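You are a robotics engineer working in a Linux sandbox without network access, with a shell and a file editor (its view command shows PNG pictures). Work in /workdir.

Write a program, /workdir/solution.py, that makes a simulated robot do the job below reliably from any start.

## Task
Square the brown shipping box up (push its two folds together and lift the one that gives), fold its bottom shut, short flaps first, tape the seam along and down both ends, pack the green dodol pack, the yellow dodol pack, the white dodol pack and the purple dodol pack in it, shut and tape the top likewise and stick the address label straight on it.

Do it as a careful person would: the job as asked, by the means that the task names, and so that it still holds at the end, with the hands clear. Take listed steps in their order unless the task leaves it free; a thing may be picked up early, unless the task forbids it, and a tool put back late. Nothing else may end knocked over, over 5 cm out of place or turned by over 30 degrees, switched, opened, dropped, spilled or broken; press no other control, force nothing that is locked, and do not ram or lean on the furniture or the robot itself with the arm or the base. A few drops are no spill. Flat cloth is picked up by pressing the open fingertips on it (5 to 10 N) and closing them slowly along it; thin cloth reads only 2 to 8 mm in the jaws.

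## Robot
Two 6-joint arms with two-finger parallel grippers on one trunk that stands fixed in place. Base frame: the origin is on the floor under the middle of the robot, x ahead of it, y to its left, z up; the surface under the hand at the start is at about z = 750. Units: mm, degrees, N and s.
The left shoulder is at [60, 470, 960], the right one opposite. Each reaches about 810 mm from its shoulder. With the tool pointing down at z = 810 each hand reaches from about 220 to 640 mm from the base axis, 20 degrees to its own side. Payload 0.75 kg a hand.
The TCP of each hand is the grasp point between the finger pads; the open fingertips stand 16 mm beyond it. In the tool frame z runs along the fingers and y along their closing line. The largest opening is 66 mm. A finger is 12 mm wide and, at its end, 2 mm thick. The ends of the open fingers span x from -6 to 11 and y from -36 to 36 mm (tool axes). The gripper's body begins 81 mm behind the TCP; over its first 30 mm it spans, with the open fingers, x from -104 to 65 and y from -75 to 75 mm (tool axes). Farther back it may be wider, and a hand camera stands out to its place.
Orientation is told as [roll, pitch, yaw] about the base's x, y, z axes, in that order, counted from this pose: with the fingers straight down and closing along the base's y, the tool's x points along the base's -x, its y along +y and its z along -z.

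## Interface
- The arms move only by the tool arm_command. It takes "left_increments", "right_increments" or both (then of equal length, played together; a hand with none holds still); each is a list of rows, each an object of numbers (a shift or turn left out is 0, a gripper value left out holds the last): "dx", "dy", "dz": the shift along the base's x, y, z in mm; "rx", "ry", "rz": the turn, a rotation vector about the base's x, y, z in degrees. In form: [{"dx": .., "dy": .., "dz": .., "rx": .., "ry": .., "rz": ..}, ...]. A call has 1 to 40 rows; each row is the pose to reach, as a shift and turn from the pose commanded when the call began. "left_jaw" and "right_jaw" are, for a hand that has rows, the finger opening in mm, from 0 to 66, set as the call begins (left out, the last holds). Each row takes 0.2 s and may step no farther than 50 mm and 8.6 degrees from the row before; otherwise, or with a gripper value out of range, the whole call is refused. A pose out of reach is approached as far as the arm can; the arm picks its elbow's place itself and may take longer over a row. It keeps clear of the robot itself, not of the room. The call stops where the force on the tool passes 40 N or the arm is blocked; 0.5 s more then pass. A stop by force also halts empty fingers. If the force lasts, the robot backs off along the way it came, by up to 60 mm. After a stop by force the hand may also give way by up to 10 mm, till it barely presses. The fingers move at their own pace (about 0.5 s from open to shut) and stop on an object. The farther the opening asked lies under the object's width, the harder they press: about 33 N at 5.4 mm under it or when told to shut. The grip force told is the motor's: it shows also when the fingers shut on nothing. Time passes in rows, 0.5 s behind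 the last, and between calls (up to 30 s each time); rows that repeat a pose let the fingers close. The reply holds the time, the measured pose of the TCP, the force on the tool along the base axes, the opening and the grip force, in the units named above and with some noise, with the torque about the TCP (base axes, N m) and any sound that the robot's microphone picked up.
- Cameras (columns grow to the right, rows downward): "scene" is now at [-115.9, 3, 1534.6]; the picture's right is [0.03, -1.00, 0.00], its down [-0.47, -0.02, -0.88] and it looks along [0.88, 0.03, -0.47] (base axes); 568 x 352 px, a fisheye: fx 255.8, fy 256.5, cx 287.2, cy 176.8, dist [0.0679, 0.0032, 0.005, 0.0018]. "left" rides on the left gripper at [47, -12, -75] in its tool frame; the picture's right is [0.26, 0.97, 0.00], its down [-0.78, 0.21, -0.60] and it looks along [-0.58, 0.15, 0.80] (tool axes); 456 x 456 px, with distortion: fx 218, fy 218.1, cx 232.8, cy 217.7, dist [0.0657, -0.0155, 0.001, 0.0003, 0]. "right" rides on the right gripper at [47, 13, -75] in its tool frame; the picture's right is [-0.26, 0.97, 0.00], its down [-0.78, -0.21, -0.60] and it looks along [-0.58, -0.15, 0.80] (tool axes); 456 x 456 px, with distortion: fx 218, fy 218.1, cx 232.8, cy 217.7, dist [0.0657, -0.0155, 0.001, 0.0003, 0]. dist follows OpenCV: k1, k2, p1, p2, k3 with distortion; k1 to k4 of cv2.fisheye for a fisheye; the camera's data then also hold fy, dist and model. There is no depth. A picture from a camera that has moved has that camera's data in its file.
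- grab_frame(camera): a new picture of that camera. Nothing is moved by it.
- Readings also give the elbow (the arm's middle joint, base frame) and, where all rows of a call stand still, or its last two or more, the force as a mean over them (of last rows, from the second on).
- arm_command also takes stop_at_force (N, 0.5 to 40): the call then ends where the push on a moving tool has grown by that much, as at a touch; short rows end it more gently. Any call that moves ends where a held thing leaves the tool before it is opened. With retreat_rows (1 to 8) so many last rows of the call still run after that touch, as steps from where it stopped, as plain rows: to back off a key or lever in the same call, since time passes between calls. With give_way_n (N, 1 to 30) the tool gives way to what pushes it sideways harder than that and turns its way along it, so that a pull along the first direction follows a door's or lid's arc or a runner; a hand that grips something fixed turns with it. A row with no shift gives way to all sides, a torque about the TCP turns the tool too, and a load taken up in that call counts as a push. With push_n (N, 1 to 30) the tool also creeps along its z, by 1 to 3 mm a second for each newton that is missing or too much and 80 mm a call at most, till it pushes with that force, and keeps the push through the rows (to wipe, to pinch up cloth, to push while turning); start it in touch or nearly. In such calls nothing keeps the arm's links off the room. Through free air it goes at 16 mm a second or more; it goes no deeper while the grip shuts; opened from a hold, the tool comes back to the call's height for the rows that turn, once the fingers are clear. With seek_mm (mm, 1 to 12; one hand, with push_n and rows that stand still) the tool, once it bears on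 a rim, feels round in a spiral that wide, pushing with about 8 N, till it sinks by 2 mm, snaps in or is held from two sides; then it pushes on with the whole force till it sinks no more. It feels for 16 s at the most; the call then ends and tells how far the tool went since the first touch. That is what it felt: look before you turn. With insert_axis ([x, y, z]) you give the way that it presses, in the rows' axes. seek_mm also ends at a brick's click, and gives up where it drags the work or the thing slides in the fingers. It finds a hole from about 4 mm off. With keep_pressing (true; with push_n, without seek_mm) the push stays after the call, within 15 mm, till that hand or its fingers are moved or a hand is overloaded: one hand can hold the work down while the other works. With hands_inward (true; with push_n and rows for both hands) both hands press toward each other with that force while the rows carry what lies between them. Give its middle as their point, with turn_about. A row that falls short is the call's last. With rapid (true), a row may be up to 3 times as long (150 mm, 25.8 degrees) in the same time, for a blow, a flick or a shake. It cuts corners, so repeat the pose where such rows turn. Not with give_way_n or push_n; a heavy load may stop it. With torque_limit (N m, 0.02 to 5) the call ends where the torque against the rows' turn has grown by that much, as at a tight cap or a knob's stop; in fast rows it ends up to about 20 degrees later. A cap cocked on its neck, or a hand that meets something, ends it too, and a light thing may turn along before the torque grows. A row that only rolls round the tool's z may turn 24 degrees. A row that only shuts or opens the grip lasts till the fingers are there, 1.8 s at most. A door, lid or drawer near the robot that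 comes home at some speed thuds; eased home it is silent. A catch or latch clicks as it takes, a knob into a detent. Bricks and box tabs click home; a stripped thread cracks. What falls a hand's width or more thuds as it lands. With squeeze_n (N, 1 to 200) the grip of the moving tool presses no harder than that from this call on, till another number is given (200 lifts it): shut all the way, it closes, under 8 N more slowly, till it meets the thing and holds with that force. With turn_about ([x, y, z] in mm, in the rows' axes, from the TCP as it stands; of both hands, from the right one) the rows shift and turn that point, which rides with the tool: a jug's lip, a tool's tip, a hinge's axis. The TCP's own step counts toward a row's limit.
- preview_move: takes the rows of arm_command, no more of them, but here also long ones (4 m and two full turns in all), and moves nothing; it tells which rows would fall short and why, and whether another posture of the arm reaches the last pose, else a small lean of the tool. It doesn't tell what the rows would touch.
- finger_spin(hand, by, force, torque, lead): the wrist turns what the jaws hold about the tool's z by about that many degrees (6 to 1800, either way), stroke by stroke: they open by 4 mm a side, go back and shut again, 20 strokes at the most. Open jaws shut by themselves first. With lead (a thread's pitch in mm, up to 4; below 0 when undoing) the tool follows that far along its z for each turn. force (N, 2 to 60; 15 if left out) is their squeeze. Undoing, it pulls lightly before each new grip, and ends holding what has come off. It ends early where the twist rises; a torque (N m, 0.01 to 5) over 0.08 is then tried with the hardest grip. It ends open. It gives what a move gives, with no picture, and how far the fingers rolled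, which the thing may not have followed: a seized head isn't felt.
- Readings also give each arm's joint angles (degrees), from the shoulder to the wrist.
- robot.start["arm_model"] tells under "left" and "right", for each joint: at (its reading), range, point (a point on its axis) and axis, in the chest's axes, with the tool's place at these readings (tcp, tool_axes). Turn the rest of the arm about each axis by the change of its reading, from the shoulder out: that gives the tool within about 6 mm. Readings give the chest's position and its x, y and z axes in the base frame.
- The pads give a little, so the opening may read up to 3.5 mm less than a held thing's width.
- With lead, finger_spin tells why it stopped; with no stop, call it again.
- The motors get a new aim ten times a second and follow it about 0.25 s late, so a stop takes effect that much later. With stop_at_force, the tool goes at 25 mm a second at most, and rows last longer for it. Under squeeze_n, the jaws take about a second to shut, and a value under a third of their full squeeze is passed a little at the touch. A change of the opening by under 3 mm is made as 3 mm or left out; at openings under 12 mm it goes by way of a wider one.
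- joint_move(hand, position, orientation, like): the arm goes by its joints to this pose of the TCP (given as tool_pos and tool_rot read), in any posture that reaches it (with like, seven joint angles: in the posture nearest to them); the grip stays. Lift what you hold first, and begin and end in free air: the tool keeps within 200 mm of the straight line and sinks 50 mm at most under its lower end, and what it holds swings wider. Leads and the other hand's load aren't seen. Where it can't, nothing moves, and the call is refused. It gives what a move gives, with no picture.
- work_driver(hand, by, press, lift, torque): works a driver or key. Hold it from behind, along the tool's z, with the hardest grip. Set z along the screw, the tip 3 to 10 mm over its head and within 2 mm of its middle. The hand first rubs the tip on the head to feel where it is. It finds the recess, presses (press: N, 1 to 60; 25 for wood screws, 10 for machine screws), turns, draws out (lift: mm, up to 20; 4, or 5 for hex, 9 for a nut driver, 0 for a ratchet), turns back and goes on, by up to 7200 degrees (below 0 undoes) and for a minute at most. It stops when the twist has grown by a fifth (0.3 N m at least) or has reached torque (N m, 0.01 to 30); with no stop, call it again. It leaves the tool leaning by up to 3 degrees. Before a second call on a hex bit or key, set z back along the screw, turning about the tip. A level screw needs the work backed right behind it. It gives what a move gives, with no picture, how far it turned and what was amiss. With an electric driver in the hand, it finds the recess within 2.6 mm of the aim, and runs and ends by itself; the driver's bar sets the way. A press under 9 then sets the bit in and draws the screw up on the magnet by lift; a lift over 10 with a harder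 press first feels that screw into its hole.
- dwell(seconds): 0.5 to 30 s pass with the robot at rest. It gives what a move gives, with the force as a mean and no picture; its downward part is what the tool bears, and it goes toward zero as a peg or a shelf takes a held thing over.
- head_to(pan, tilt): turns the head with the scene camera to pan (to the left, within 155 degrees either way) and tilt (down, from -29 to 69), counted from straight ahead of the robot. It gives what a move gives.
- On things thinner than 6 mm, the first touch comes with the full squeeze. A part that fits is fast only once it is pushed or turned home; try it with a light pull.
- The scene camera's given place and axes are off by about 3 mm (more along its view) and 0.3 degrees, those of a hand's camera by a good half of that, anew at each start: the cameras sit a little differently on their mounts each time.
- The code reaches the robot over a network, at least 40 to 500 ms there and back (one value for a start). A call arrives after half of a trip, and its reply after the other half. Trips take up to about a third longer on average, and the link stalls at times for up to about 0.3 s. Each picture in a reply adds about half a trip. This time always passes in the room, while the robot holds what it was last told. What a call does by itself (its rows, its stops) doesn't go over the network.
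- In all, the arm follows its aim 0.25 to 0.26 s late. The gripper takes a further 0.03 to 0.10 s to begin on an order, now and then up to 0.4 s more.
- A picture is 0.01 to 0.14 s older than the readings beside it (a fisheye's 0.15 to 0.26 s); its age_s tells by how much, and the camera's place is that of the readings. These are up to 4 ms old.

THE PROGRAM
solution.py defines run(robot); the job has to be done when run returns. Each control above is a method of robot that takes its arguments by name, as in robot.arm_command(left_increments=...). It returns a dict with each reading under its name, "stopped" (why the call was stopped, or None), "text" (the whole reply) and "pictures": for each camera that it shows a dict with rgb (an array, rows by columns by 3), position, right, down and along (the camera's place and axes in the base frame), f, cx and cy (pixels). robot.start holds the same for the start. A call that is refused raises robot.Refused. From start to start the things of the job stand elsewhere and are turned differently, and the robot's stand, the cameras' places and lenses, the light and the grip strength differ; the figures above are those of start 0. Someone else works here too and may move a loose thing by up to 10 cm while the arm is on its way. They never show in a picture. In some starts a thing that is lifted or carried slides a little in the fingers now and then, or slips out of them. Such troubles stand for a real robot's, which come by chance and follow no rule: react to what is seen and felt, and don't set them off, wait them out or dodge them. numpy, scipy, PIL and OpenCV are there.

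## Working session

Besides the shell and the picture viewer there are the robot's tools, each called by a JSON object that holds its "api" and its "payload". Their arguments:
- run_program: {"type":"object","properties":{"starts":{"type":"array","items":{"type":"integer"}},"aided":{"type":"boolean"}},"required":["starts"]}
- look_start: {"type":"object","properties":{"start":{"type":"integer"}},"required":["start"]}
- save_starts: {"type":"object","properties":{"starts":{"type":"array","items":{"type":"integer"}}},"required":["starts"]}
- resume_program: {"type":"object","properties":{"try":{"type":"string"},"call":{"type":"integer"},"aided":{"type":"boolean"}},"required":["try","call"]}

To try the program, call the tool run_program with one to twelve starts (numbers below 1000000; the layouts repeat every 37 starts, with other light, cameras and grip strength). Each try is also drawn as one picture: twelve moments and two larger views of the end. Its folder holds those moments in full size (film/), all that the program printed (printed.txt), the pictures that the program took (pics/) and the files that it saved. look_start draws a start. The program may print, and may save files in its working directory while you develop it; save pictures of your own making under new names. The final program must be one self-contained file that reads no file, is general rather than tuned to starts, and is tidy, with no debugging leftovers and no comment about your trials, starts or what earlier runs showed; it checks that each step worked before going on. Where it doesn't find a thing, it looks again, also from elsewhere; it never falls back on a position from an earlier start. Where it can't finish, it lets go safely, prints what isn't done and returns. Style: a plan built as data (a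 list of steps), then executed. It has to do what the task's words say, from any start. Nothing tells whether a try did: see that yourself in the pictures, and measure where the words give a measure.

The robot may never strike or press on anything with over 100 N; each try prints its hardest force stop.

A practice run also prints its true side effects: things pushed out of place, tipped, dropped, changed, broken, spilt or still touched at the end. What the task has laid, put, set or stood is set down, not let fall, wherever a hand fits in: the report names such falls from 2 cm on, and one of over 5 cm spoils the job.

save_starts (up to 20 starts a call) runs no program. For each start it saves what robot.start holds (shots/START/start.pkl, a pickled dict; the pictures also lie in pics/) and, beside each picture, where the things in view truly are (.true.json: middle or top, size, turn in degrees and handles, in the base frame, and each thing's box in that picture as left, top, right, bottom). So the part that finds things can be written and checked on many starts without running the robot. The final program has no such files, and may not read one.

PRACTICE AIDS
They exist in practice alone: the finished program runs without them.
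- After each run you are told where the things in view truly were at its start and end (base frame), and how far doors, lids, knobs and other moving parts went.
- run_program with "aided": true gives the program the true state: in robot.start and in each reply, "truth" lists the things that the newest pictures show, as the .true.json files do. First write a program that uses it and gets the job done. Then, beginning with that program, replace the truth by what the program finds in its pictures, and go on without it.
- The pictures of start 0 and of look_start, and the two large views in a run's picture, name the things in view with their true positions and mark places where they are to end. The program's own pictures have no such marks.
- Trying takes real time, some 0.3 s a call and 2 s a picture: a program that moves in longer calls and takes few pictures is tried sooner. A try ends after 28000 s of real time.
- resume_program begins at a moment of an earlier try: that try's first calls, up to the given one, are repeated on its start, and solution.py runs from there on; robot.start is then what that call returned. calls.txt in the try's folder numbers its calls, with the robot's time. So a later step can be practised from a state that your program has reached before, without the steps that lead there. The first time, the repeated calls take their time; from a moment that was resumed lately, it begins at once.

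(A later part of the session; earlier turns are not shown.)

```bash
cd /workdir; cat src/base.py src/cam.py src/boxmodel.py src/arms.py
```

```text
import math
import time

import cv2
import numpy as np
from scipy.optimize import least_squares
from scipy.spatial.transform import Rotation

# ---------------------------------------------------------------- geometry

UP = np.array([0.0, 0.0, 1.0])
TOOL_DOWN = np.diag([-1.0, 1.0, -1.0])
SIDE = {"left": 1.0, "right": -1.0}
OTHER = {"left": "right", "right": "left"}


def vec(*v):
    return np.array(v, float)


def unit(v):
    v = np.asarray(v, float)
    return v / np.linalg.norm(v)


def rot(axis, degrees):
    return Rotation.from_rotvec(unit(axis) * math.radians(degrees)).as_matrix()


def rotvec(R):
    return np.degrees(Rotation.from_matrix(R).as_rotvec())


def from_rotvec(v):
    return Rotation.from_rotvec(np.radians(v)).as_matrix()


def pose(R=None, p=None):
    T = np.eye(4)
    if R is not None:
        T[:3, :3] = R
    if p is not None:
        T[:3, 3] = p
    return T


def inv(T):
    return pose(T[:3, :3].T, -T[:3, :3].T @ T[:3, 3])


def apply(T, points):
    return np.asarray(points, float) @ T[:3, :3].T + T[:3, 3]


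def shifted(T, d):
    return pose(T[:3, :3], T[:3, 3] + np.asarray(d, float))


def tool_axes(along, closing):
    """Axes of a tool whose fingers point `along` and close as nearly as can be along `closing`."""
    z = unit(along)
    y = unit(np.asarray(closing, float) - z * np.dot(closing, z))
    return np.column_stack([np.cross(y, z), y, z])


def blend(A, B, t):
    R = from_rotvec(t * rotvec(B[:3, :3] @ A[:3, :3].T)) @ A[:3, :3]
    return pose(R, A[:3, 3] + t * (B[:3, 3] - A[:3, 3]))


def gap(A, B):
    """Distance (mm) and angle (degrees) between two poses."""
    return np.linalg.norm(A[:3, 3] - B[:3, 3]), np.linalg.norm(rotvec(B[:3, :3] @ A[:3, :3].T))


def wrap(degrees, period=360.0):
    return (degrees + period / 2) % period - period / 2


# ---------------------------------------------------------------- arm kinematics

UPPER_ARM, UPPER_ARM_BEND, FOREARM, HAND_LENGTH = 305.9, 11.31, 300.0, 199.8
JOINT_LOW = vec(-175, -104, 2, -175, -105, -175)
JOINT_HIGH = vec(175, 70, 178, 175, 126, 175)
Y_AXIS = vec(0, 1, 0)


def shoulder(hand):
    return vec(60, 470 * SIDE[hand], 960)


def forward(hand, q):
    """Tool pose, elbow and wrist for six joint angles."""
    s = -SIDE[hand]
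    R = rot(UP, s * q[0])
    elbow = shoulder(hand) + R @ rot(Y_AXIS, q[1] + UPPER_ARM_BEND) @ (UP * UPPER_ARM)
    R = R @ rot(Y_AXIS, q[1] + q[2])
    wrist = elbow + R[:, 2] * FOREARM
    R = R @ rot(UP, s * q[3]) @ rot(Y_AXIS, q[4]) @ rot(UP, s * q[5])
    return pose(R, wrist + R[:, 2] * HAND_LENGTH), elbow, wrist


def postures(hand, T):
    """Both wrist postures for a tool pose, within the joints' ranges or not; none if it is too far."""
    s = -SIDE[hand]
    w = T[:3, 3] - T[:3, 2] * HAND_LENGTH - shoulder(hand)
    d = np.linalg.norm(w)
    if not 60 < d < UPPER_ARM + FOREARM - 0.5:
        return []
    swing = math.degrees(math.atan2(w[1], w[0]))
    lift = math.degrees(math.acos((UPPER_ARM ** 2 + d * d - FOREARM ** 2) / (2 * UPPER_ARM * d)))
    bend = 180 - math.degrees(math.acos((UPPER_ARM ** 2 + FOREARM ** 2 - d * d) / (2 * UPPER_ARM * FOREARM)))
    q1 = math.degrees(math.acos(w[2] / d)) - lift - UPPER_ARM_BEND
    q2 = bend + UPPER_ARM_BEND
    M = (rot(UP, swing) @ rot(Y_AXIS, q1 + q2)).T @ T[:3, :3]
    a = math.degrees(math.atan2(M[1, 2], M[0, 2]))
    b = math.degrees(math.acos(np.clip(M[2, 2], -1, 1)))
    c = math.degrees(math.atan2(M[2, 1], -M[2, 0]))
    return [vec(s * swing, q1, q2, s * a, b, s * c),
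            vec(s * swing, q1, q2, s * wrap(a + 180), -b, s * wrap(c + 180))]


def joint_margin(q):
    return float(min((q - JOINT_LOW).min(), (JOINT_HIGH - q).min()))


def read_pose(reply, hand):
    R = Rotation.from_euler("xyz", reply[hand + "_tool_rot"], degrees=True).as_matrix() @ TOOL_DOWN
    return pose(R, reply[hand + "_tool_pos"])


def read_joints(reply, hand):
    return np.delete(np.array(reply[hand + "_joint angles"], float), 2)


def euler(T):
    return [float(a) for a in Rotation.from_matrix(T[:3, :3] @ TOOL_DOWN.T).as_euler("xyz", degrees=True)]


# ---------------------------------------------------------------- cameras

class View:
    """A picture with the lens and the pose (camera to base) it was taken with."""

    def __init__(self, picture):
        self.rgb = np.asarray(picture["rgb"])
        axes = np.column_stack([picture["right"], picture["down"], picture["along"]])
        self.T = pose(Rotation.from_matrix(axes).as_matrix(), picture["position"])
        self.f = vec(picture["f"], picture.get("fy", picture["f"]))
        self.c = vec(picture["cx"], picture["cy"])
        self.dist = np.asarray(picture["dist"], float)
        self.fisheye = picture["model"] == "fisheye"

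    def pixels(self, points):
        """Where points of the camera's own frame show; far outside the picture if behind it."""
        P = np.asarray(points, float)
        x, y, z = P[..., 0], P[..., 1], P[..., 2]
        k = self.dist
        if self.fisheye:
            r = np.hypot(x, y) + 1e-9
            t = np.arctan2(r, z)
            s = t * (1 + k[0] * t ** 2 + k[1] * t ** 4 + k[2] * t ** 6 + k[3] * t ** 8) / r
            u, v = x * s, y * s
        else:
            z = np.maximum(z, 1e-3)
            x, y = x / z, y / z
            r2 = np.minimum(x * x + y * y, 3.0)
            s = 1 + k[0] * r2 + k[1] * r2 ** 2 + k[4] * r2 ** 3
            u = x * s + 2 * k[2] * x * y + k[3] * (r2 + 2 * x * x)
            v = y * s + k[2] * (r2 + 2 * y * y) + 2 * k[3] * x * y
        return np.stack([u, v], -1) * self.f + self.c

    def project(self, points):
        return self.pixels(apply(inv(self.T), points))

    def rays(self, pixels):
        """Unit directions, in the base frame, that these pixels look along."""
        px = np.asarray(pixels, float)
        K = np.array([[self.f[0], 0, self.c[0]], [0, self.f[1], self.c[1]], [0, 0, 1]])
        undistort = cv2.fisheye.undistortPoints if self.fisheye else cv2.undistortPoints
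        xy = undistort(px.reshape(-1, 1, 2), K, self.dist).reshape(-1, 2)
        d = np.c_[xy, np.ones(len(xy))] @ self.T[:3, :3].T
        return (d / np.linalg.norm(d, axis=1, keepdims=True)).reshape(px.shape[:-1] + (3,))

    def on_level(self, pixels, z):
        d = self.rays(pixels)
        return self.T[:3, 3] + d * ((z - self.T[2, 3]) / d[..., 2:3])

    def sample(self, points, image=None):
        """The picture's values at a grid of points."""
        px = self.project(points).astype(np.float32)
        return cv2.remap(self.rgb if image is None else image, px[..., 0], px[..., 1], cv2.INTER_LINEAR)


# ---------------------------------------------------------------- the box as twelve hinged plates

TABLE_Z = 750.0
LENGTH, WIDTH, BOARD, FLAP, SLOT = 220.0, 160.0, 3.5, 81.0, 3.0
HALF_HEIGHT = (48.0, 44.0, 48.0, 44.0)
BOTTOM, TOP = 0, 1


def box_plates(square, flaps):
    """Middles, axes and half sizes of the four walls and eight flaps in the box's own frame.

    x runs along the long walls and z toward the top. `square` is 90 when squared up; flaps[end][wall]
    is 0 for a flap in line with its wall and 90 for a shut one. Walls 0 and 2 are the long ones.
    """
    a = math.radians(square)
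    across = vec(-math.cos(a), math.sin(a), 0)
    outward = vec(math.sin(a), math.cos(a), 0)
    x, y = vec(1, 0, 0), vec(0, 1, 0)
    middle = np.array([-across * WIDTH / 2, -x * LENGTH / 2, across * WIDTH / 2, x * LENGTH / 2])
    normal = np.array([-y, -outward, y, outward])
    along = np.array([x, across, x, across])
    middle = middle + normal * BOARD / 2
    height = np.array(HALF_HEIGHT)
    half = vec(LENGTH, WIDTH, LENGTH, WIDTH) / 2
    up = np.tile(UP, (4, 1))
    middles, axes = [middle], [np.stack([along, up, normal], -1)]
    sizes = [np.c_[half, height, np.full(4, BOARD / 2)]]
    for end, sign in ((BOTTOM, -1), (TOP, 1)):
        t = np.radians(flaps[end])[:, None]
        out = sign * up * np.cos(t) - normal * np.sin(t)
        middles.append(middle + sign * up * height[:, None] + out * FLAP / 2)
        axes.append(np.stack([along, out, normal * np.cos(t) + sign * up * np.sin(t)], -1))
        sizes.append(np.c_[half - SLOT, np.full(4, FLAP / 2), np.full(4, BOARD / 2)])
    return np.concatenate(middles), np.concatenate(axes), np.concatenate(sizes)


class Box:
    def __init__(self, T, square=90.0, flaps=None):
        self.T, self.square = T, square
        self.flaps = np.zeros((2, 4)) if flaps is None else np.array(flaps, float)

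    def plates(self):
        middles, axes, sizes = box_plates(self.square, self.flaps)
        return apply(self.T, middles), self.T[:3, :3] @ axes, sizes


def hits(plates, origin, rays):
    """Distance along each ray to each plate; infinite where it misses."""
    middles, axes, sizes = plates
    o = np.einsum("pi,pij->pj", origin - middles, axes)
    d = np.einsum("ni,pij->npj", rays, axes)
    d = np.where(np.abs(d) < 1e-9, 1e-9, d)
    a, b = (-sizes - o) / d, (sizes - o) / d
    near, far = np.minimum(a, b).max(-1), np.maximum(a, b).min(-1)
    return np.where((near <= far) & (near > 0), near, np.inf)


# ---------------------------------------------------------------- moving soft arms accurately

SAG = vec(1.0, 0.19, 0.10, 0.7, 0.4, 1.5)
FRICTION = vec(0.19, 0.62, 0.25, 0.24, 0.33, 0.30)
FRICTION_PER_LOAD = vec(0, 0.07, 0.11, 0, 0, 0)
HOME_POSTURE = vec(0, 0, 90, 0, 90, 0)
ROW_KEYS = ("dx", "dy", "dz", "rx", "ry", "rz")


class Failed(Exception):
    """A step did not work."""


def joint_torques(hand, q, load, push, tip):
    """What each joint bears (N m) with a held `load` (kg, middle) while its `tip` pushes with a force."""
    T, elbow, wrist = forward(hand, q)
    s, base = -SIDE[hand], shoulder(hand)
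    pitch = rot(UP, s * q[0])[:, 1]
    forearm = unit(wrist - elbow)
    axes = np.array([s * UP, pitch, pitch, s * forearm, rot(forearm, s * q[3]) @ pitch, s * T[:3, 2]])
    origins = np.array([base, base, elbow, wrist, wrist, wrist])
    torques = np.zeros(6)
    weight = -9.81 * UP
    for force, at, joints in ((0.8 * weight, base + 0.75 * (elbow - base), 2),
                              (0.75 * weight, elbow + 0.55 * (wrist - elbow), 3),
                              (0.9 * weight, apply(T, (-8, 0, -120)), 6),
                              (load[0] * weight, apply(T, load[1]), 6), (-push, apply(T, tip), 6)):
        moments = np.cross((at - origins[:joints]) / 1000, force)
        torques[:joints] += (axes[:joints] * moments).sum(1)
    return torques


def nearest_posture(hand, T, like):
    found = postures(hand, T)
    return min(found, key=lambda q: np.abs(wrap(q - like))[3:].sum()) if found else None


def in_range(q, margin=3.0):
    return q is not None and joint_margin(q) > margin and q[2] > 24


class Arm:
    """One arm: its calibration, what it was last told and the joint angles it truly has."""

    def __init__(self, hand, reply):
        self.hand = hand
        self.offsets = np.zeros(6)
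        self.mount = np.eye(4)
        self.load = (0.0, np.zeros(3))
        self.push, self.tip = np.zeros(3), vec(0, 0, 16)
        self.lean = np.zeros(6)
        self.bias = np.zeros((2, 6))
        self.read(reply)
        self.told, self.aim_q = self.read_T, self.q

    def read(self, reply):
        self.read_T = read_pose(reply, self.hand)
        joints = read_joints(reply, self.hand)
        solved = nearest_posture(self.hand, self.read_T, joints)
        self.read_q = solved if solved is not None and np.abs(solved - joints).max() < 1.5 else joints
        self.opening = reply[self.hand + "_gripper_width"]
        self.force = np.array(reply[self.hand + "_wrist_force"])

    @property
    def q(self):
        return self.read_q + self.offsets

    @property
    def T(self):
        return forward(self.hand, self.q)[0]

    @property
    def aim(self):
        return forward(self.hand, self.aim_q)[0]

    def solve(self, poses):
        """Joint angles along a path, or None where the arm cannot follow it."""
        path, q = [], self.aim_q
        for T in poses:
            nxt = nearest_posture(self.hand, T, q)
            if not in_range(nxt, 1.5) or np.abs(nxt - q).max() > 70:
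                return None
            path.append(nxt)
            q = nxt
        return path

    def order(self, q, push):
        """The pose to tell the robot so that the joints come to rest at q, sag and friction allowed for."""
        self.lean = np.clip(self.lean + 2.5 * (q - self.aim_q), -1, 1)
        self.aim_q, self.push = q, push
        return self.told_for(q)

    def told_for(self, q):
        torques = joint_torques(self.hand, q, self.load, self.push, self.tip)
        told = q - self.offsets - SAG * torques + self.lean * (FRICTION + FRICTION_PER_LOAD * np.abs(torques))
        told += (self.bias[0] * (1 - self.lean) + self.bias[1] * (1 + self.lean)) / 2
        told = np.clip(told, JOINT_LOW + 0.5, JOINT_HIGH - 0.5)
        told[2] = max(told[2], 19.0)
        return forward(self.hand, told)[0]


def pushing(place):
    """A place on a path is a pose, or a pose and the force to push with there."""
    return place if isinstance(place, tuple) else (place, np.zeros(3))


def spaced(starts, paths, step, turn):
    """The paths of one or two hands cut into rows of pose and push that keep in step with each other."""
    rows, at = {h: [] for h in paths}, {h: pushing(place) for h, place in starts.items()}
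    for i in range(max(map(len, paths.values()))):
        to = {h: pushing(p[min(i, len(p) - 1)]) for h, p in paths.items()}
        n = math.ceil(max(max(*np.divide(gap(at[h][0], to[h][0]), (step, turn)),
                              np.linalg.norm(at[h][1] - to[h][1]) / 3, 1) for h in paths))
        for h in paths:
            rows[h] += [(blend(at[h][0], to[h][0], t), at[h][1] + t * (to[h][1] - at[h][1]))
                        for t in np.arange(1, n + 1) / n]
        at = to
    return rows


class Body:
    """Both arms and the cameras, in true coordinates."""

    def __init__(self, robot):
        self.robot = robot
        self.reply = robot.start
        self.arms = {h: Arm(h, robot.start) for h in SIDE}
        self.scene_fix = np.eye(4)

    def __getitem__(self, hand):
        return self.arms[hand]

    def call(self, name, **arguments):
        self.reply = getattr(self.robot, name)(**arguments)
        for arm in self.arms.values():
            arm.read(self.reply)
        return self.reply["stopped"]

    def send(self, told, jaws=None, **options):
        """Plays told poses; after a stop, takes the place where the arms are as their aim."""
        rows = spaced({h: self[h].told for h in told}, told, 48, 8.3)
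        rows = {h: [T for T, _ in places] for h, places in rows.items()}
        for k in range(0, len(next(iter(rows.values()))), 40):
            arguments = dict(options)
            for hand, poses in rows.items():
                A = self[hand].told
                arguments[hand + "_increments"] = [
                    dict(zip(ROW_KEYS, map(float, np.r_[B[:3, 3] - A[:3, 3], rotvec(B[:3, :3] @ A[:3, :3].T)])))
                    for B in poses[k:k + 40]]
                self[hand].told = poses[k:k + 40][-1]
                if jaws and hand in jaws:
                    arguments[hand + "_jaw"] = float(jaws[hand])
            stopped = self.call("arm_command", **arguments)
            if stopped:
                print("stopped:", stopped)
                for hand in rows:
                    self.swing(hand, self[hand].T, self[hand].q)
                return stopped
        return None

    def go(self, paths, jaws=None, step=36.0, turn=7.0, hold=0, **options):
        """Moves one or both hands along straight lines through the given poses."""
        rows = spaced({h: (self[h].aim, self[h].push) for h in paths}, paths, step, turn)
        rows = {h: places + places[-1:] * hold for h, places in rows.items()}
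        solved = {h: self[h].solve([T for T, _ in places]) for h, places in rows.items()}
        for hand, path in solved.items():
            if path is None:
                raise Failed(f"the {hand} hand cannot follow a path to {rows[hand][-1][0][:3, 3].round()}")
        told = {h: [self[h].order(q, push) for q, (_, push) in zip(solved[h], rows[h])] for h in rows}
        return self.send(told, jaws, **options)

    def move(self, hand, *poses, jaw=None, **options):
        return self.go({hand: list(poses)}, None if jaw is None else {hand: jaw}, **options)

    def grip(self, hand, opening, **options):
        return self.send({hand: [self[hand].told] * 2}, {hand: opening}, **options)

    def swing(self, hand, T, like=HOME_POSTURE):
        """Goes by the joints; this also makes the told pose known exactly."""
        arm = self[hand]
        T, arm.push = pushing(T)
        q = nearest_posture(hand, T, like)
        if q is None:
            raise Failed(f"the {hand} hand cannot reach {T[:3, 3].round()}")
        arm.lean, arm.aim_q = np.clip(q - arm.q, -1, 1), q
        arm.told = arm.told_for(q)
        return self.call("joint_move", hand=hand, position=[float(x) for x in arm.told[:3, 3]],
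                         orientation=euler(arm.told), like=[float(x) for x in np.insert(q, 2, 0)])

    def settle(self, *hands):
        """After a move in free air: learns from what error remains, for the moves to come."""
        for hand in hands:
            arm = self[hand]
            if gap(arm.T, arm.aim)[0] > 12:
                raise Failed(f"something blocks the {hand} hand")
            error = np.clip(arm.aim_q - arm.q, -0.5, 0.5)
            arm.bias += 0.6 * error * [arm.lean < -0.8, arm.lean > 0.8]

    def look(self, camera):
        reply = self.robot.grab_frame(camera=camera)
        view = View(reply["pictures"][camera])
        if camera in SIDE:
            arm = self[camera]
            view.in_tool, view.read_q = inv(arm.read_T) @ view.T, arm.read_q
            view.T = arm.T @ arm.mount @ view.in_tool
        else:
            view.T = self.scene_fix @ view.T
        view.reply = reply
        return view
```

```bash
cd /workdir; cat src/debug.py; cat exp/e41.py; cat exp/e40.py
```

```text
import pickle, json, os
np.set_printoptions(precision=1, suppress=True, linewidth=200)
DRY = False
KNOWN = {26: {"left": vec(-.13, .14, -.58, 1.04, .21, 1.6), "right": vec(-.75, -.7, .62, 2.43, -.74, -.73)}}

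def truth(r):
    return {x["name"].replace("brown shipping box", "box"): x for x in r.get("truth", [])}

def snap(b, cam, name=None):
    v = b.look(cam)
    if name:
        with open(name + ".pkl", "wb") as f:
            pickle.dump(dict(v.reply, readings={k: x for k, x in b.reply.items() if k not in ("pictures", "truth")}, camT=v.T, tools={h: b[h].T for h in SIDE}), f)
        cv2.imwrite(name + ".png", v.rgb[:, :, ::-1])
    return v

def show(b, tag, *hands):
    for h in hands or SIDE:
        a = b[h]
        print(tag, h[0], "t%.0f" % b.reply["time_s"], a.T[:3, 3], "e", a.T[:3, 3] - a.aim[:3, 3], "%.1f" % gap(a.T, a.aim)[1], "F", a.force.round(), "w", a.opening)

def down(p, yaw=0, tilt=0, az=None):
    """tool down, turned by yaw, leaning so that it points toward azimuth az"""
    az = yaw if az is None else az
    return pose(rot(rot(UP, az) @ vec(0, -1, 0), tilt) @ rot(UP, yaw) @ TOOL_DOWN if tilt else rot(UP, yaw) @ TOOL_DOWN, p)

def boxtruth(r, tag=""):
    t = truth(r)
    s = tag
    if "box" in t: s += " box %s yaw %s tilt %s" % (t["box"]["centre"], t["box"]["yaw"], t["box"]["tilt"])
    for k, x in t.items():
        if k.startswith("box ") and "now" in x: s += " %s=%d" % ("".join(w[0] for w in k.split()[1:]), x["now"])
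    print(s)

def begin(robot, start=26, sync=True):
    b = Body(robot)
    for h in SIDE:
        b[h].offsets = KNOWN[start][h]
        b[h].aim_q = b[h].q
        if sync: b.swing(h, b[h].T, b[h].q)
    return b

def guntruth(r, tag=""):
    t = truth(r)
    print(tag, [(k, {a: v for a, v in x.items() if a not in ("name", "box")}) for k, x in t.items() if "tape" in k])

def aim_cam(h, campos, target, up=UP, below=20):
    """tool pose whose camera stands at campos and sees target `below` degrees from the middle, away from the fingers"""
    Rc = Rotation.from_matrix(CAM_AXES[h]).as_matrix()
    z = unit(np.asarray(target, float) - campos)
    y = unit(up - z * np.dot(up, z))
    C = np.column_stack([np.cross(y, z), y, z]) @ rot(vec(1, 0, 0), -below)
    R = C @ Rc.T
    return pose(R, np.asarray(campos, float) - R @ CAM_AT[h])
CAM_AT = {"left": vec(47, -12, -75), "right": vec(47, 13, -75)}
CAM_AXES = {"left": np.array([[0.26, 0.97, 0.0], [-0.78, 0.21, -0.6], [-0.58, 0.15, 0.8]]).T, "right": np.array([[-0.26, 0.97, 0.0], [-0.78, -0.21, -0.6], [-0.58, -0.15, 0.8]]).T}

ROLLER = vec(141, -50, 0)
def gun_in_hand(b, H0, r):
    x = truth(r)["red tape gun"]; T = b["right"].T
    def make(p): return pose(from_rotvec((p[4], p[0], p[5])), (p[1], p[2], p[3])) @ H0
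    def res(p):
        G = T @ make(p)
        return np.r_[G[:3, 3] - x["centre"], apply(G, (-93.6, -18, 0)) - x["handles"][0], (math.degrees(math.acos(G[2, 2])) - x["tilt"]), p[4] * 0.7, p[5] * 0.3, p[1:4] * 0.02]
    f = least_squares(res, np.zeros(6)); print("in hand", f.x, "%.1f" % np.abs(f.fun).max())
    return make(f.x)

def touching(R, point, at):
    """pose with axes R whose tool-frame point `at` lies on `point`"""
    return pose(R, np.asarray(point, float) - R @ np.asarray(at, float))

def lean(az, t):
    """unit vector leaning t from straight down toward azimuth az"""
    a, t = math.radians(az), math.radians(t)
    return vec(math.cos(a) * math.sin(t), math.sin(a) * math.sin(t), -math.cos(t))

def best_flip(b, hand, poses):
    """the path as given or rolled by 180, whichever keeps the joints farther from their ends"""
    best = None
    for flip in (0, 180):
        path = [T @ pose(rot(UP, flip)) for T in poses]
        for q in postures(hand, path[0]):
            qs = []
            for T, _ in spaced({0: path[0]}, {0: path}, 30, 6)[0]:
                n = nearest_posture(hand, T, q)
                if n is None or np.abs(n - q).max() > 40: qs = None; break
                qs.append(n); q = n
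            if qs is None: continue
            score = min(min(joint_margin(q) for q in qs), 25) - 0.05 * np.abs(qs[0] - b[hand].q)[3:].sum()
            if best is None or score > best[0]: best = (score, path, qs)
    if best is None: raise Failed("no path for " + hand)
    print(hand, "score %.0f" % best[0], best[2][0], best[2][-1])
    return best[1], best[2][0]

def boxpose(r):
    """box frame from the truth of its walls and flaps"""
    t = truth(r); P, Q = [], []
    M = box_plates(90, np.zeros((2, 4)))[0]
    for w, n in enumerate(("front", "right", "back", "left")):
        x = t.get("box %s wall" % n) if w else t.get("box")
        if x: P.append(M[w]); Q.append(x["centre"])
        for e, s in (("bottom", -1), ("top", 1)):
            x = t.get("box %s %s flap" % (n, e))
            if x: P.append(M[w] + UP * s * HALF_HEIGHT[w]); Q.append(x["pivot"])
    P, Q = np.array(P), np.array(Q, float)
    R = Rotation.align_vectors(Q - Q.mean(0), P - P.mean(0))[0].as_matrix()
    T = pose(R, Q.mean(0) - R @ P.mean(0))
    print("box at", T[:3, 3], "x", T[:3, 0].round(2).tolist(), "z", T[:3, 2].round(2).tolist(), "n", len(P), "err %.1f" % np.abs(apply(T, P) - Q).max())
    return T

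LOG = []
_call = Body.call
def _logged(self, name, **a):
    out = _call(self, name, **a)
    r = self.reply
    for h in SIDE:
        arm = self[h]
        tq = nearest_posture(h, arm.told, arm.read_q)
        if tq is not None and not out: LOG.append((h, name, r["time_s"], tq, arm.read_q, r[h + "_wrist_force"], r[h + "_torque"], arm.lean, arm.load[0]))
    if not DRY:
        with open("log.pkl", "wb") as f: pickle.dump(LOG, f)
    return out
Body.call = _logged
def heard(b): return [l for l in b.reply["text"].split("\n") if "heard" in l]

def station(B, z=930.5): return pose(rot(UP, wrap(math.degrees(math.atan2(B[1, 0], B[0, 0])), 180)), (B[0, 3], B[1, 3], z))
def finger(S, h, x, y, z, tilt, turn=0, roll=0, which=0, side=11):
    s = SIDE[h]
    M = rot(UP, turn) @ rot(vec(0, 1, 0), roll) @ tool_axes(lean(-90 * s, tilt), (s, 0, 0))
    return S @ touching(M, (x, y, z), (side, which * s * 34, 16))
def roller_at(S, H, x, z, tilt=0, y=0, f=(0, 0)):
    M = rot(Y_AXIS, -tilt) @ np.column_stack([(0, 0, -1), (1, 0, 0), (0, -1, 0)])
    return S @ pose(M, vec(x, y, z) - M @ ROLLER) @ inv(H), S[:3, :3] @ vec(f[0], 0, f[1])
GUN_H = inv(down((-52, -18, -4), 0, 38) @ pose(rot(UP, 180)))
import io, contextlib
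def gun_report(b, tag, r, S, H, h):
    with contextlib.redirect_stdout(io.StringIO()):
        S2 = station(boxpose(r), S[2, 3])
        H2 = gun_in_hand(b, H, r) if not DRY and "red tape gun" in truth(r) else H
    R = b["right"]; G = inv(S2) @ R.T @ H2; D = inv(S) @ S2
    print(tag, "roller", apply(G, ROLLER), "kin", apply(inv(S) @ R.T @ H, ROLLER), "tilt %.0f" % math.degrees(math.atan2(G[0, 0], -G[2, 0])), "skew %.0f" % math.degrees(G[0, 2]), "box", D[:2, 3], "%.1f" % math.degrees(D[1, 0]), h, "dq", nearest_posture("right", R.told, R.read_q) - R.read_q)

def route(b, hand, *options, quiet=False):
    """the best of several paths, and the posture to begin it in"""
    best = None
    for k, path in enumerate(options):
        poses = [T for T, _ in spaced({0: path[0]}, {0: path}, 30, 6)[0]]
        for q in postures(hand, poses[0]):
            qs = [q]
            for T in poses:
                n = nearest_posture(hand, T, qs[-1])
                if not in_range(n, 2) or np.abs(n - qs[-1]).max() > 35: break
                qs.append(n)
            else:
                score = min(min(joint_margin(q) for q in qs), 25) - 0.03 * np.abs(qs[0] - b[hand].q)[3:].sum()
                if best is None or score > best[0]: best = (score, k, qs)
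    if best is None: raise Failed("no path for " + hand)
    if not quiet: print(hand, "option", best[1], "score %.0f" % best[0], best[2][0], best[2][-1], "min|q5| %.0f" % min(abs(q[4]) for q in best[2]))
    return options[best[1]], best[2][0]

def gun_back(b, G=pose(rot(UP, 10), (459, -498, 779)), turn=238):
    R = b["right"]
    grasp = G @ down((-58, -18, 0), 180)
    def held(p, yaw, at): M = rot(UP, yaw) @ rot(Y_AXIS, p) @ GUN_H[:3, :3].T; return pose(M, at)
    path = [shifted(grasp, (0, 0, 70)), grasp] + [shifted(grasp, G[:3, :3] @ vec(193 * (1 - math.cos(a)), 0, 193 * math.sin(a))) for a in (0.25, 0.5, 0.75)] + [held(38, 10 + turn * t, (450, -500 + 80 * t, 1000 + 50 * t)) for t in np.linspace(0, 1, 6)] + [held(85, 10 + turn, (500, -330, 1100))]
    b.move("right", shifted(R.aim, (60, -120, 0)), *path[:4:-1], step=25)
    b.move("right", path[4], path[3], step=10)
    R.load = (0.25, vec(50, 0, 45))
    b.move("right", path[2], path[1], step=10)
    R.load, R.tip = (0, vec(0, 0, 0)), vec(0, 0, 16)
    b.move("right", path[1], hold=2)
    b.grip("right", 46); b.move("right", path[0], shifted(path[0], (0, 0, 130)), jaw=46)

def quiet_box(b, tag=None):
    r = snap(b, "scene", tag).reply
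    with contextlib.redirect_stdout(io.StringIO()): B = boxpose(r)
    t = truth(r)
    print(tag, "t%.0f" % b.reply["time_s"], "box", B[:3, 3], "yaw %.1f" % wrap(math.degrees(math.atan2(B[1, 0], B[0, 0])), 180), "tilt %.1f" % math.degrees(math.acos(min(1, abs(B[2, 2])))), " ".join("%s=%d" % ("".join(w[0] for w in k.split()[1:]), x["now"]) for k, x in sorted(t.items()) if k.startswith("box ") and "now" in x and "flap" in k and (B[2, 2] > 0) == ("top" in k)))
    return B, t
def errs(b, *hands): return " ".join("%s %s" % (h[0], b[h].T[:3, 3] - b[h].aim[:3, 3]) for h in hands or SIDE)

def run(robot):
    b = begin(robot, sync=False)
    R, L = b["right"], b["left"]
    for h in SIDE: b.swing(h, b[h].T, b[h].q)
    def at(y, c): return pose(rot(UP, y), c)
    H = pose(tool_axes(lean(0, 40), (0, 1, 0)), (-22, 0, 28))
    P, Q = at(0, (330, 98, 750)), at(-20, (340, 215, 750))
    path, q = route(b, "left", [P @ H @ pose(None, (0, 0, -70)), P @ H, shifted(P @ H, (-5, 5, 20)), shifted(Q @ H, (0, 0, 20)), shifted(Q @ H, (0, 0, -2)), shifted(Q @ H, (0, 0, 70))])
    b.swing("left", shifted(path[0], (-30, 60, 130)), q); b.move("left", path[0], jaw=60); b.settle("left"); b.move("left", path[1], step=15)
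    b.grip("left", 0, squeeze_n=12); b.move("left", *path[2:4], step=20); b.move("left", path[4], step=6); b.grip("left", 62, squeeze_n=200); b.move("left", path[5])
    B, t = quiet_box(b, "open")
    if DRY: B = at(-25, (400, -55, 801.5))
    S = station(B, 757.5)
    slots = [(-35, 0, 10, -15), (58, 36, 25, 15), (-35, 36, 10, -15)]
    packs = {"yellow": (340, 215, -20), "white": (467, 196, -100), "purple": (449, 111, 2)}
    for (name, (x, y, yaw)), (u, z, lam, back) in zip(packs.items(), slots):
        k = name + " dodol pack"
        if k in t and not DRY: (x, y, _), yaw = t[k]["centre"], t[k]["yaw"]
        H = pose(tool_axes(lean(0, lam), (0, 1, 0)), (-back, 0, 30))
        out = H @ pose(None, (0, 0, -70))
        put = S @ pose(None, (u, 0, z))
        over = [S @ pose(tool_axes(lean(0, 25), (0, 1, 0)), (-35, 0, 225)), put @ H @ pose(None, (0, 0, -12)), shifted(put @ H, (0, 0, -2))]
        if lam < 20: over.insert(1, shifted(put @ H, (0, 0, 125 - z)))
        else: over.insert(1, blend(over[0], over[1], 0.5))
        opts = []
        for flip in (0, 180):
            P = at(yaw + flip, (x, y, 750))
            if name == "purple": P = P @ pose(None, (0, 0, 18)) @ pose(rot((1, 0, 0), -18 if flip == 0 else 18)) @ pose(None, (0, 0, -19))
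            opts.append([P @ out, P @ H, shifted(P @ H, (0, 0, 60)), shifted(P @ H, (0, 0, 225))] + over)
        path, q = route(b, "left", *opts)
        b.swing("left", shifted(path[0], (0, 30, 130)), q)
        b.move("left", path[0], jaw=64); b.settle("left"); snap(b, "left", "pre_" + name)
        b.move("left", path[1], step=15); print(errs(b, "left"))
        b.grip("left", 0, squeeze_n=12); print("grip", L.opening, b.reply["left_finger_force"])
        L.load = (0.15, vec(0, 0, 12))
        b.move("left", *path[2:5], step=30); snap(b, "left", "over_" + name)
        b.move("left", *path[5:7], step=15); print(errs(b, "left"))
        b.move("left", path[7], step=5); print(errs(b, "left"))
        L.load = (0, vec(0, 0, 0))
        b.grip("left", 62, squeeze_n=200); print(heard(b))
        b.move("left", path[6], path[5], path[4], step=20)
        v = snap(b, "left", "put_" + name); tt = truth(v.reply)
        if k in tt: print(name, apply(inv(S), tt[k]["centre"]), tt[k]["yaw"], tt[k].get("tilt"))
        b.move("left", shifted(path[4], (0, 200, 30)))
        B, t = quiet_box(b, name)
        if not DRY: S = station(B, 757.5)

def run(robot):
    b = begin(robot, sync=False)
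    R, L = b["right"], b["left"]
    diag = unit((113.5, -83.5, 0))
    def state(yaw, z, xy): return pose(rot(UP, yaw) @ rot(diag, 180), (*xy, z))
    def vee(h, B, pitch, off=0, f=0, w=66):
        s = SIDE[h]
        az = -45 if h == "left" else 135
        flat = lean(az, 90)
        M = tool_axes(lean(az, 90 - pitch), np.cross(flat, UP))
        corner = vec(-s * 113.5, s * 83.5, 0)
        return B @ touching(M, corner + flat * (w / 2 - off - 7.5 * abs(math.sin(math.radians(pitch)))), (3.5, 0, 16)), B[:3, :3] @ diag * s * f
    F, end = 9, 818.5
    for h in SIDE:
        a = b[h]; a.tip = vec(3.5, 0, 16)
    for h in SIDE: b.swing(h, vee(h, state(-51, 1010, (398, -54.5)), 0, 0, F), b[h].q)
    Z = state(-38, end, (400, -100))
    def go(*states, **kw): return b.go({h: [vee(h, *s) for s in states] for h in SIDE}, **kw)
    go((state(-48, 920, (400, -90)), -40, 0, F), (shifted(Z, (0, 0, 20)), -45, 0, F), step=15, turn=4); quiet_box(b, "low")
    go((shifted(Z, (0, 0, -4)), -45, 0, F), step=5); print(errs(b))
    go((Z, -45), (Z, -45, 50), (shifted(Z, (0, 0, 170)), -45, 70), step=15)
    B, t = quiet_box(b, "down")
    if DRY: B = pose(rot(UP, -110), (400, -100, 801.5))
    # turn by a pinch
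    b.move("left", shifted(L.aim, (-30, 120, 80)))
    S = station(B, B[2, 3]); yaw = math.degrees(math.atan2(S[1, 0], S[0, 0]))
    if yaw > 0: S = S @ pose(rot(UP, 180)); yaw -= 180
    def at(y, c): return pose(rot(UP, y), c)
    opts = []
    for flip in (0, 180):
        H = pose(tool_axes((0, 0, -1), (0, 1, 0)) @ rot(UP, flip), (0, -81.75, 48 + 81 - 16))
        g = S @ H
        opts.append([shifted(g, (0, 0, 70)), g, shifted(g, (0, 0, 20)), at((yaw - 25) / 2, (400, -95, 822)) @ H, at(-25, (400, -55, 822)) @ H, at(-25, (400, -55, 800)) @ H])
    path, q = route(b, "right", *opts)
    R.tip = L.tip = vec(0, 0, 16)
    b.move("right", shifted(R.aim, (0, -40, 60)), jaw=40)
    b.swing("right", path[0], q)
    b.move("right", path[1], step=15); b.grip("right", 0); print("pinch", R.opening)
    b.move("right", *path[2:5], step=20); b.move("right", path[5], step=6); b.grip("right", 40)
    b.move("right", shifted(R.aim, (0, 0, 90)), jaw=66)
    B, t = quiet_box(b, "turned")
    if DRY: B = at(-25, (400, -55, 801.5))
    # flare
    S = station(B, B[2, 3] + 48)
    def wedge(h, y, z): s = SIDE[h]; return S @ touching(tool_axes(lean(-90 * s, 20), (-s, 0, 0)), (-45, s * y, z), (0, 0, 16))
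    print("camera inward", wedge("left", 0, 0)[:3, 0] @ S[:3, 1])
    for h in SIDE:
        path, q = route(b, h, [wedge(h, 60, 125), wedge(h, 50, 56), wedge(h, 103, 32)])
        b.swing(h, path[0], q)
    b.go({h: [wedge(h, 50, 100), wedge(h, 50, 56)] for h in SIDE}, {h: 66 for h in SIDE}, step=20); print(errs(b))
    b.go({h: [wedge(h, 80, 46), wedge(h, 105, 32)] for h in SIDE}, step=8); print(errs(b))
    b.call("dwell", seconds=5); quiet_box(b, "flared")
    b.go({h: [wedge(h, 70, 70), wedge(h, 90, 130), wedge(h, 200, 180)] for h in SIDE}, step=20)
    b.move("right", shifted(R.aim, (0, -100, 0)))
    B, t = quiet_box(b, "open")
    if DRY: B = at(-25, (400, -55, 801.5))
    S = station(B, 757.5)
    slots = [(58, 0, 25, 15), (-35, 0, 10, -15), (58, 36, 25, 15), (-35, 36, 10, -15)]
    packs = {"green": (346, 207, -170), "yellow": (328, 98, 1), "white": (467, 196, -100), "purple": (449, 111, 2)}
    for (name, (x, y, yaw)), (u, z, lam, back) in zip(packs.items(), slots):
        k = name + " dodol pack"
        if k in t: (x, y, _), yaw = t[k]["centre"], t[k]["yaw"]
        H = pose(tool_axes(lean(0, lam), (0, 1, 0)), (-back, 0, 30))
        out = H @ pose(None, (0, 0, -70))
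        put = S @ pose(None, (u, 0, z))
        over = [S @ pose(tool_axes(lean(0, 25), (0, 1, 0)), (-35, 0, 225)), put @ H @ pose(None, (0, 0, -12)), shifted(put @ H, (0, 0, -2))]
        if lam < 20: over.insert(1, shifted(put @ H, (0, 0, 125 - z)))
        else: over.insert(1, blend(over[0], over[1], 0.5))
        opts = []
        for flip in (0, 180):
            P = at(yaw + flip, (x, y, 750))
            opts.append([P @ out, P @ H, shifted(P @ H, (0, 0, 60)), shifted(P @ H, (0, 0, 225))] + over)
        path, q = route(b, "left", *opts)
        b.swing("left", shifted(path[0], (0, 0, 60)), q)
        b.move("left", path[0], jaw=64); b.settle("left"); snap(b, "left", "pre_" + name)
        b.move("left", path[1], step=15); print(errs(b, "left"))
        b.grip("left", 0, squeeze_n=12); print("grip", L.opening, b.reply["left_finger_force"])
        L.load = (0.15, vec(0, 0, 12))
        b.move("left", *path[2:5], step=30); snap(b, "left", "over_" + name)
        b.move("left", *path[5:7], step=15); print(errs(b, "left"))
        b.move("left", path[7], step=5); print(errs(b, "left"))
        L.load = (0, vec(0, 0, 0))
        b.grip("left", 62, squeeze_n=200); print(heard(b))
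        b.move("left", path[6], path[5], path[4], step=20)
        v = snap(b, "left", "put_" + name); tt = truth(v.reply)
        if k in tt: print(name, apply(inv(S), tt[k]["centre"]), tt[k]["yaw"], tt[k].get("tilt"))
        b.move("left", shifted(path[4], (0, 200, 30)))
        B, t = quiet_box(b, name)
        if not DRY: S = station(B, 757.5)
```

{"api": "resume_program", "payload": {"try": "049_start26", "call": 294, "aided": true}}

```text
start 26: the program ran to its end; ended at 941 s after 54 calls; force stops 0; side effects: none; picture: runs/050_start26/film.png
truly, at the start (base frame, mm): brown shipping box middle [440.0, -97.0, 752.0], turned -90.0 degrees; green dodol pack middle [346.0, 207.0, 768.0], turned -170.0 degrees; brown shipping box inside top [398.0, -97.0, 833.0], turned -90.0 degrees; yellow dodol pack middle [330.0, 98.0, 768.0], turned 0.0 degrees; white dodol pack middle [467.0, 196.0, 768.0], turned -100.0 degrees; purple dodol pack middle [448.0, 98.0, 768.0], turned 6.0 degrees; address label middle [563.0, 158.0, 825.0], turned -90.0 degrees; brown shipping box left bottom flap middle [355.0, -67.0, 758.0], turned to 0.0 degrees (shut 90.0, open 0.0); brown shipping box front bottom flap middle [351.0, -97.0, 752.0], turned to 0.0 degrees (shut 90.0, open 0.0); brown shipping box left wall middle [440.0, -67.0, 758.0], turned to 2.0 degrees (shut 90.0, open 0.0); brown shipping box back bottom flap middle [351.0, -257.0, 761.0], turned to 0.0 degrees (shut 90.0, open 0.0); brown shipping box back wall middle [440.0, -257.0, 761.0], turned to 178.0 degrees (shut 90.0, open 0.0); brown shipping box left top flap middle [525.0, -67.0, 758.0], turned to 0.0 degrees (shut 90.0, open 0.0); brown shipping box front top flap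 middle [529.0, -97.0, 752.0], turned to 0.0 degrees (shut 90.0, open 0.0); brown shipping box back top flap middle [529.0, -257.0, 761.0], turned to 0.0 degrees (shut 90.0, open 0.0); label feeder middle [601.0, 158.0, 787.0], turned -90.0 degrees
truly, at the end (base frame, mm): brown shipping box middle [305.0, -259.0, 800.0], turned 157.0 degrees; green dodol pack middle [398.0, -203.0, 775.0], turned 159.0 degrees; brown shipping box inside top [337.0, -184.0, 758.0], turned 157.0 degrees; yellow dodol pack middle [313.0, -171.0, 775.0], turned -16.0 degrees; white dodol pack middle [394.0, -201.0, 811.0], turned 158.0 degrees; purple dodol pack middle [446.0, 108.0, 768.0], turned 4.0 degrees; address label middle [563.0, 158.0, 825.0], turned -90.0 degrees; brown shipping box front top flap middle [300.0, -271.0, 887.0], turned to -18.5 degrees (shut 90.0, open 0.0); brown shipping box right top flap middle [233.0, -140.0, 885.0], turned to 0.0 degrees (shut 90.0, open 0.0); brown shipping box left top flap middle [439.0, -226.0, 885.0], turned to -0.0 degrees (shut 90.0, open 0.0); brown shipping box back top flap middle [367.0, -106.0, 889.0], turned to -1.9 degrees (shut 90.0, open 0.0); brown shipping box right wall middle [233.0, -140.0, 800.0], turned to 89.4 degrees (shut 90.0, open 0.0); brown shipping box left wall middle [439.0, -226.0, 800.0], turned to 89.4 degrees (shut 90.0, open 0.0); brown shipping box front bottom flap middle [321.0, -222.0, 752.0], turned to 90.3 degrees (shut 90.0, open 0.0); label feeder middle [601.0, 158.0, 787.0], turned -90.0 degrees; brown shipping box right bottom flap middle [270.0, -156.0, 756.0], turned to 90.0 degrees (shut 90.0, open 0.0)
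truly, parts that move: brown shipping box left bottom flap turns from 90 (shut) to 0 (open) degrees: 0 at the start, 0 to 93.7 on the way, 90 at the end; brown shipping box front bottom flap turns from 90 (shut) to 0 (open) degrees: 0 at the start, 0 to 90.5 on the way, 90.3 at the end; brown shipping box left wall turns from 90 (shut) to 0 (open) degrees: 2 at the start, 2 to 89.7 on the way, 89.4 at the end; brown shipping box back bottom flap turns from 90 (shut) to 0 (open) degrees: 0 at the start, 0 to 90.5 on the way, 90.3 at the end; brown shipping box back wall turns from 90 (shut) to 0 (open) degrees: 178 at the start, 90.3 to 178 on the way, 90.6 at the end; brown shipping box left top flap turns from 90 (shut) to 0 (open) degrees: 0 at the start, 0 to 0 on the way, -0 at the end; brown shipping box front top flap turns from 90 (shut) to 0 (open) degrees: 0 at the start, -36.7 to 0.4 on the way, -18.5 at the end; brown shipping box back top flap turns from 90 (shut) to 0 (open) degrees: 0 at the start, -33.9 to 6.6 on the way, -1.9 at the end
left option 0 score 15 [ 78.7  24.5 113.6 123.5 -49.1 -60. ] [ 55.7   4.8 142.7  85.8 -22.1 -56.6] min|q5| 22
open t859 box [399.9 -57.4 800. ] yaw -24.6 tilt 0.0 btf=-16 ftf=-18 rtf=0
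left option 0 score 2 [ 44.2  11.6 119.3  -6.3  40.2  28.7] [60.1 60.7 43.2 -6.2 68.  37.5] min|q5| 29
l [-2.6  2.7 -1.3]
grip 47.4 9.6
l [-0.1  1.4 -2. ]
l [ 0.3 -0.  -0.1]
[]
yellow [-32.8  -0.3  18.5] -24.0 0
yellow t886 box [399.9 -57.4 800. ] yaw -24.6 tilt 0.0 btf=-16 ftf=-18 ltf=0 rtf=0
left option 1 score 2 [ 46.2  49.7  56.5 -19.9  89.2 129.2] [ 59.4  63.5  33.6 -15.7  62.8  39.5] min|q5| 63
l [ 0.4 -3.   0.9]
grip 47.4 9.8
l [-0.1 -0.2 -0.3]
l [-0.9 -0.4  0.8]
[]
white [55.4 -0.7 53.5] 155.0 0
white t915 box [399.9 -57.4 800. ] yaw -24.6 tilt 0.0 btf=-16 ftf=-18 ltf=0 rtf=0
left option 0 score 11 [37.8 28.7 94.3 11.4 38.3 33.6] [60.1 58.  41.5 -6.1 72.4 36.9] min|q5| 32
l [ 1.3  0.8 -0.1]
grip 53.9 9.5
stopped: stopped in row 4 (left hand): the held thing left the tool; the commanded pose is now the measured one
l [ 6.6 -5.  22.8]
l [ 4.7 -7.7 36.3]
[]
purple [-26.9 169.5  10.5] 4.0 0
purple t940 box [ 336.  -183.3  800. ] yaw -22.5 tilt 0.0 btf=-1 ftf=-18 ltf=0 rtf=0
```

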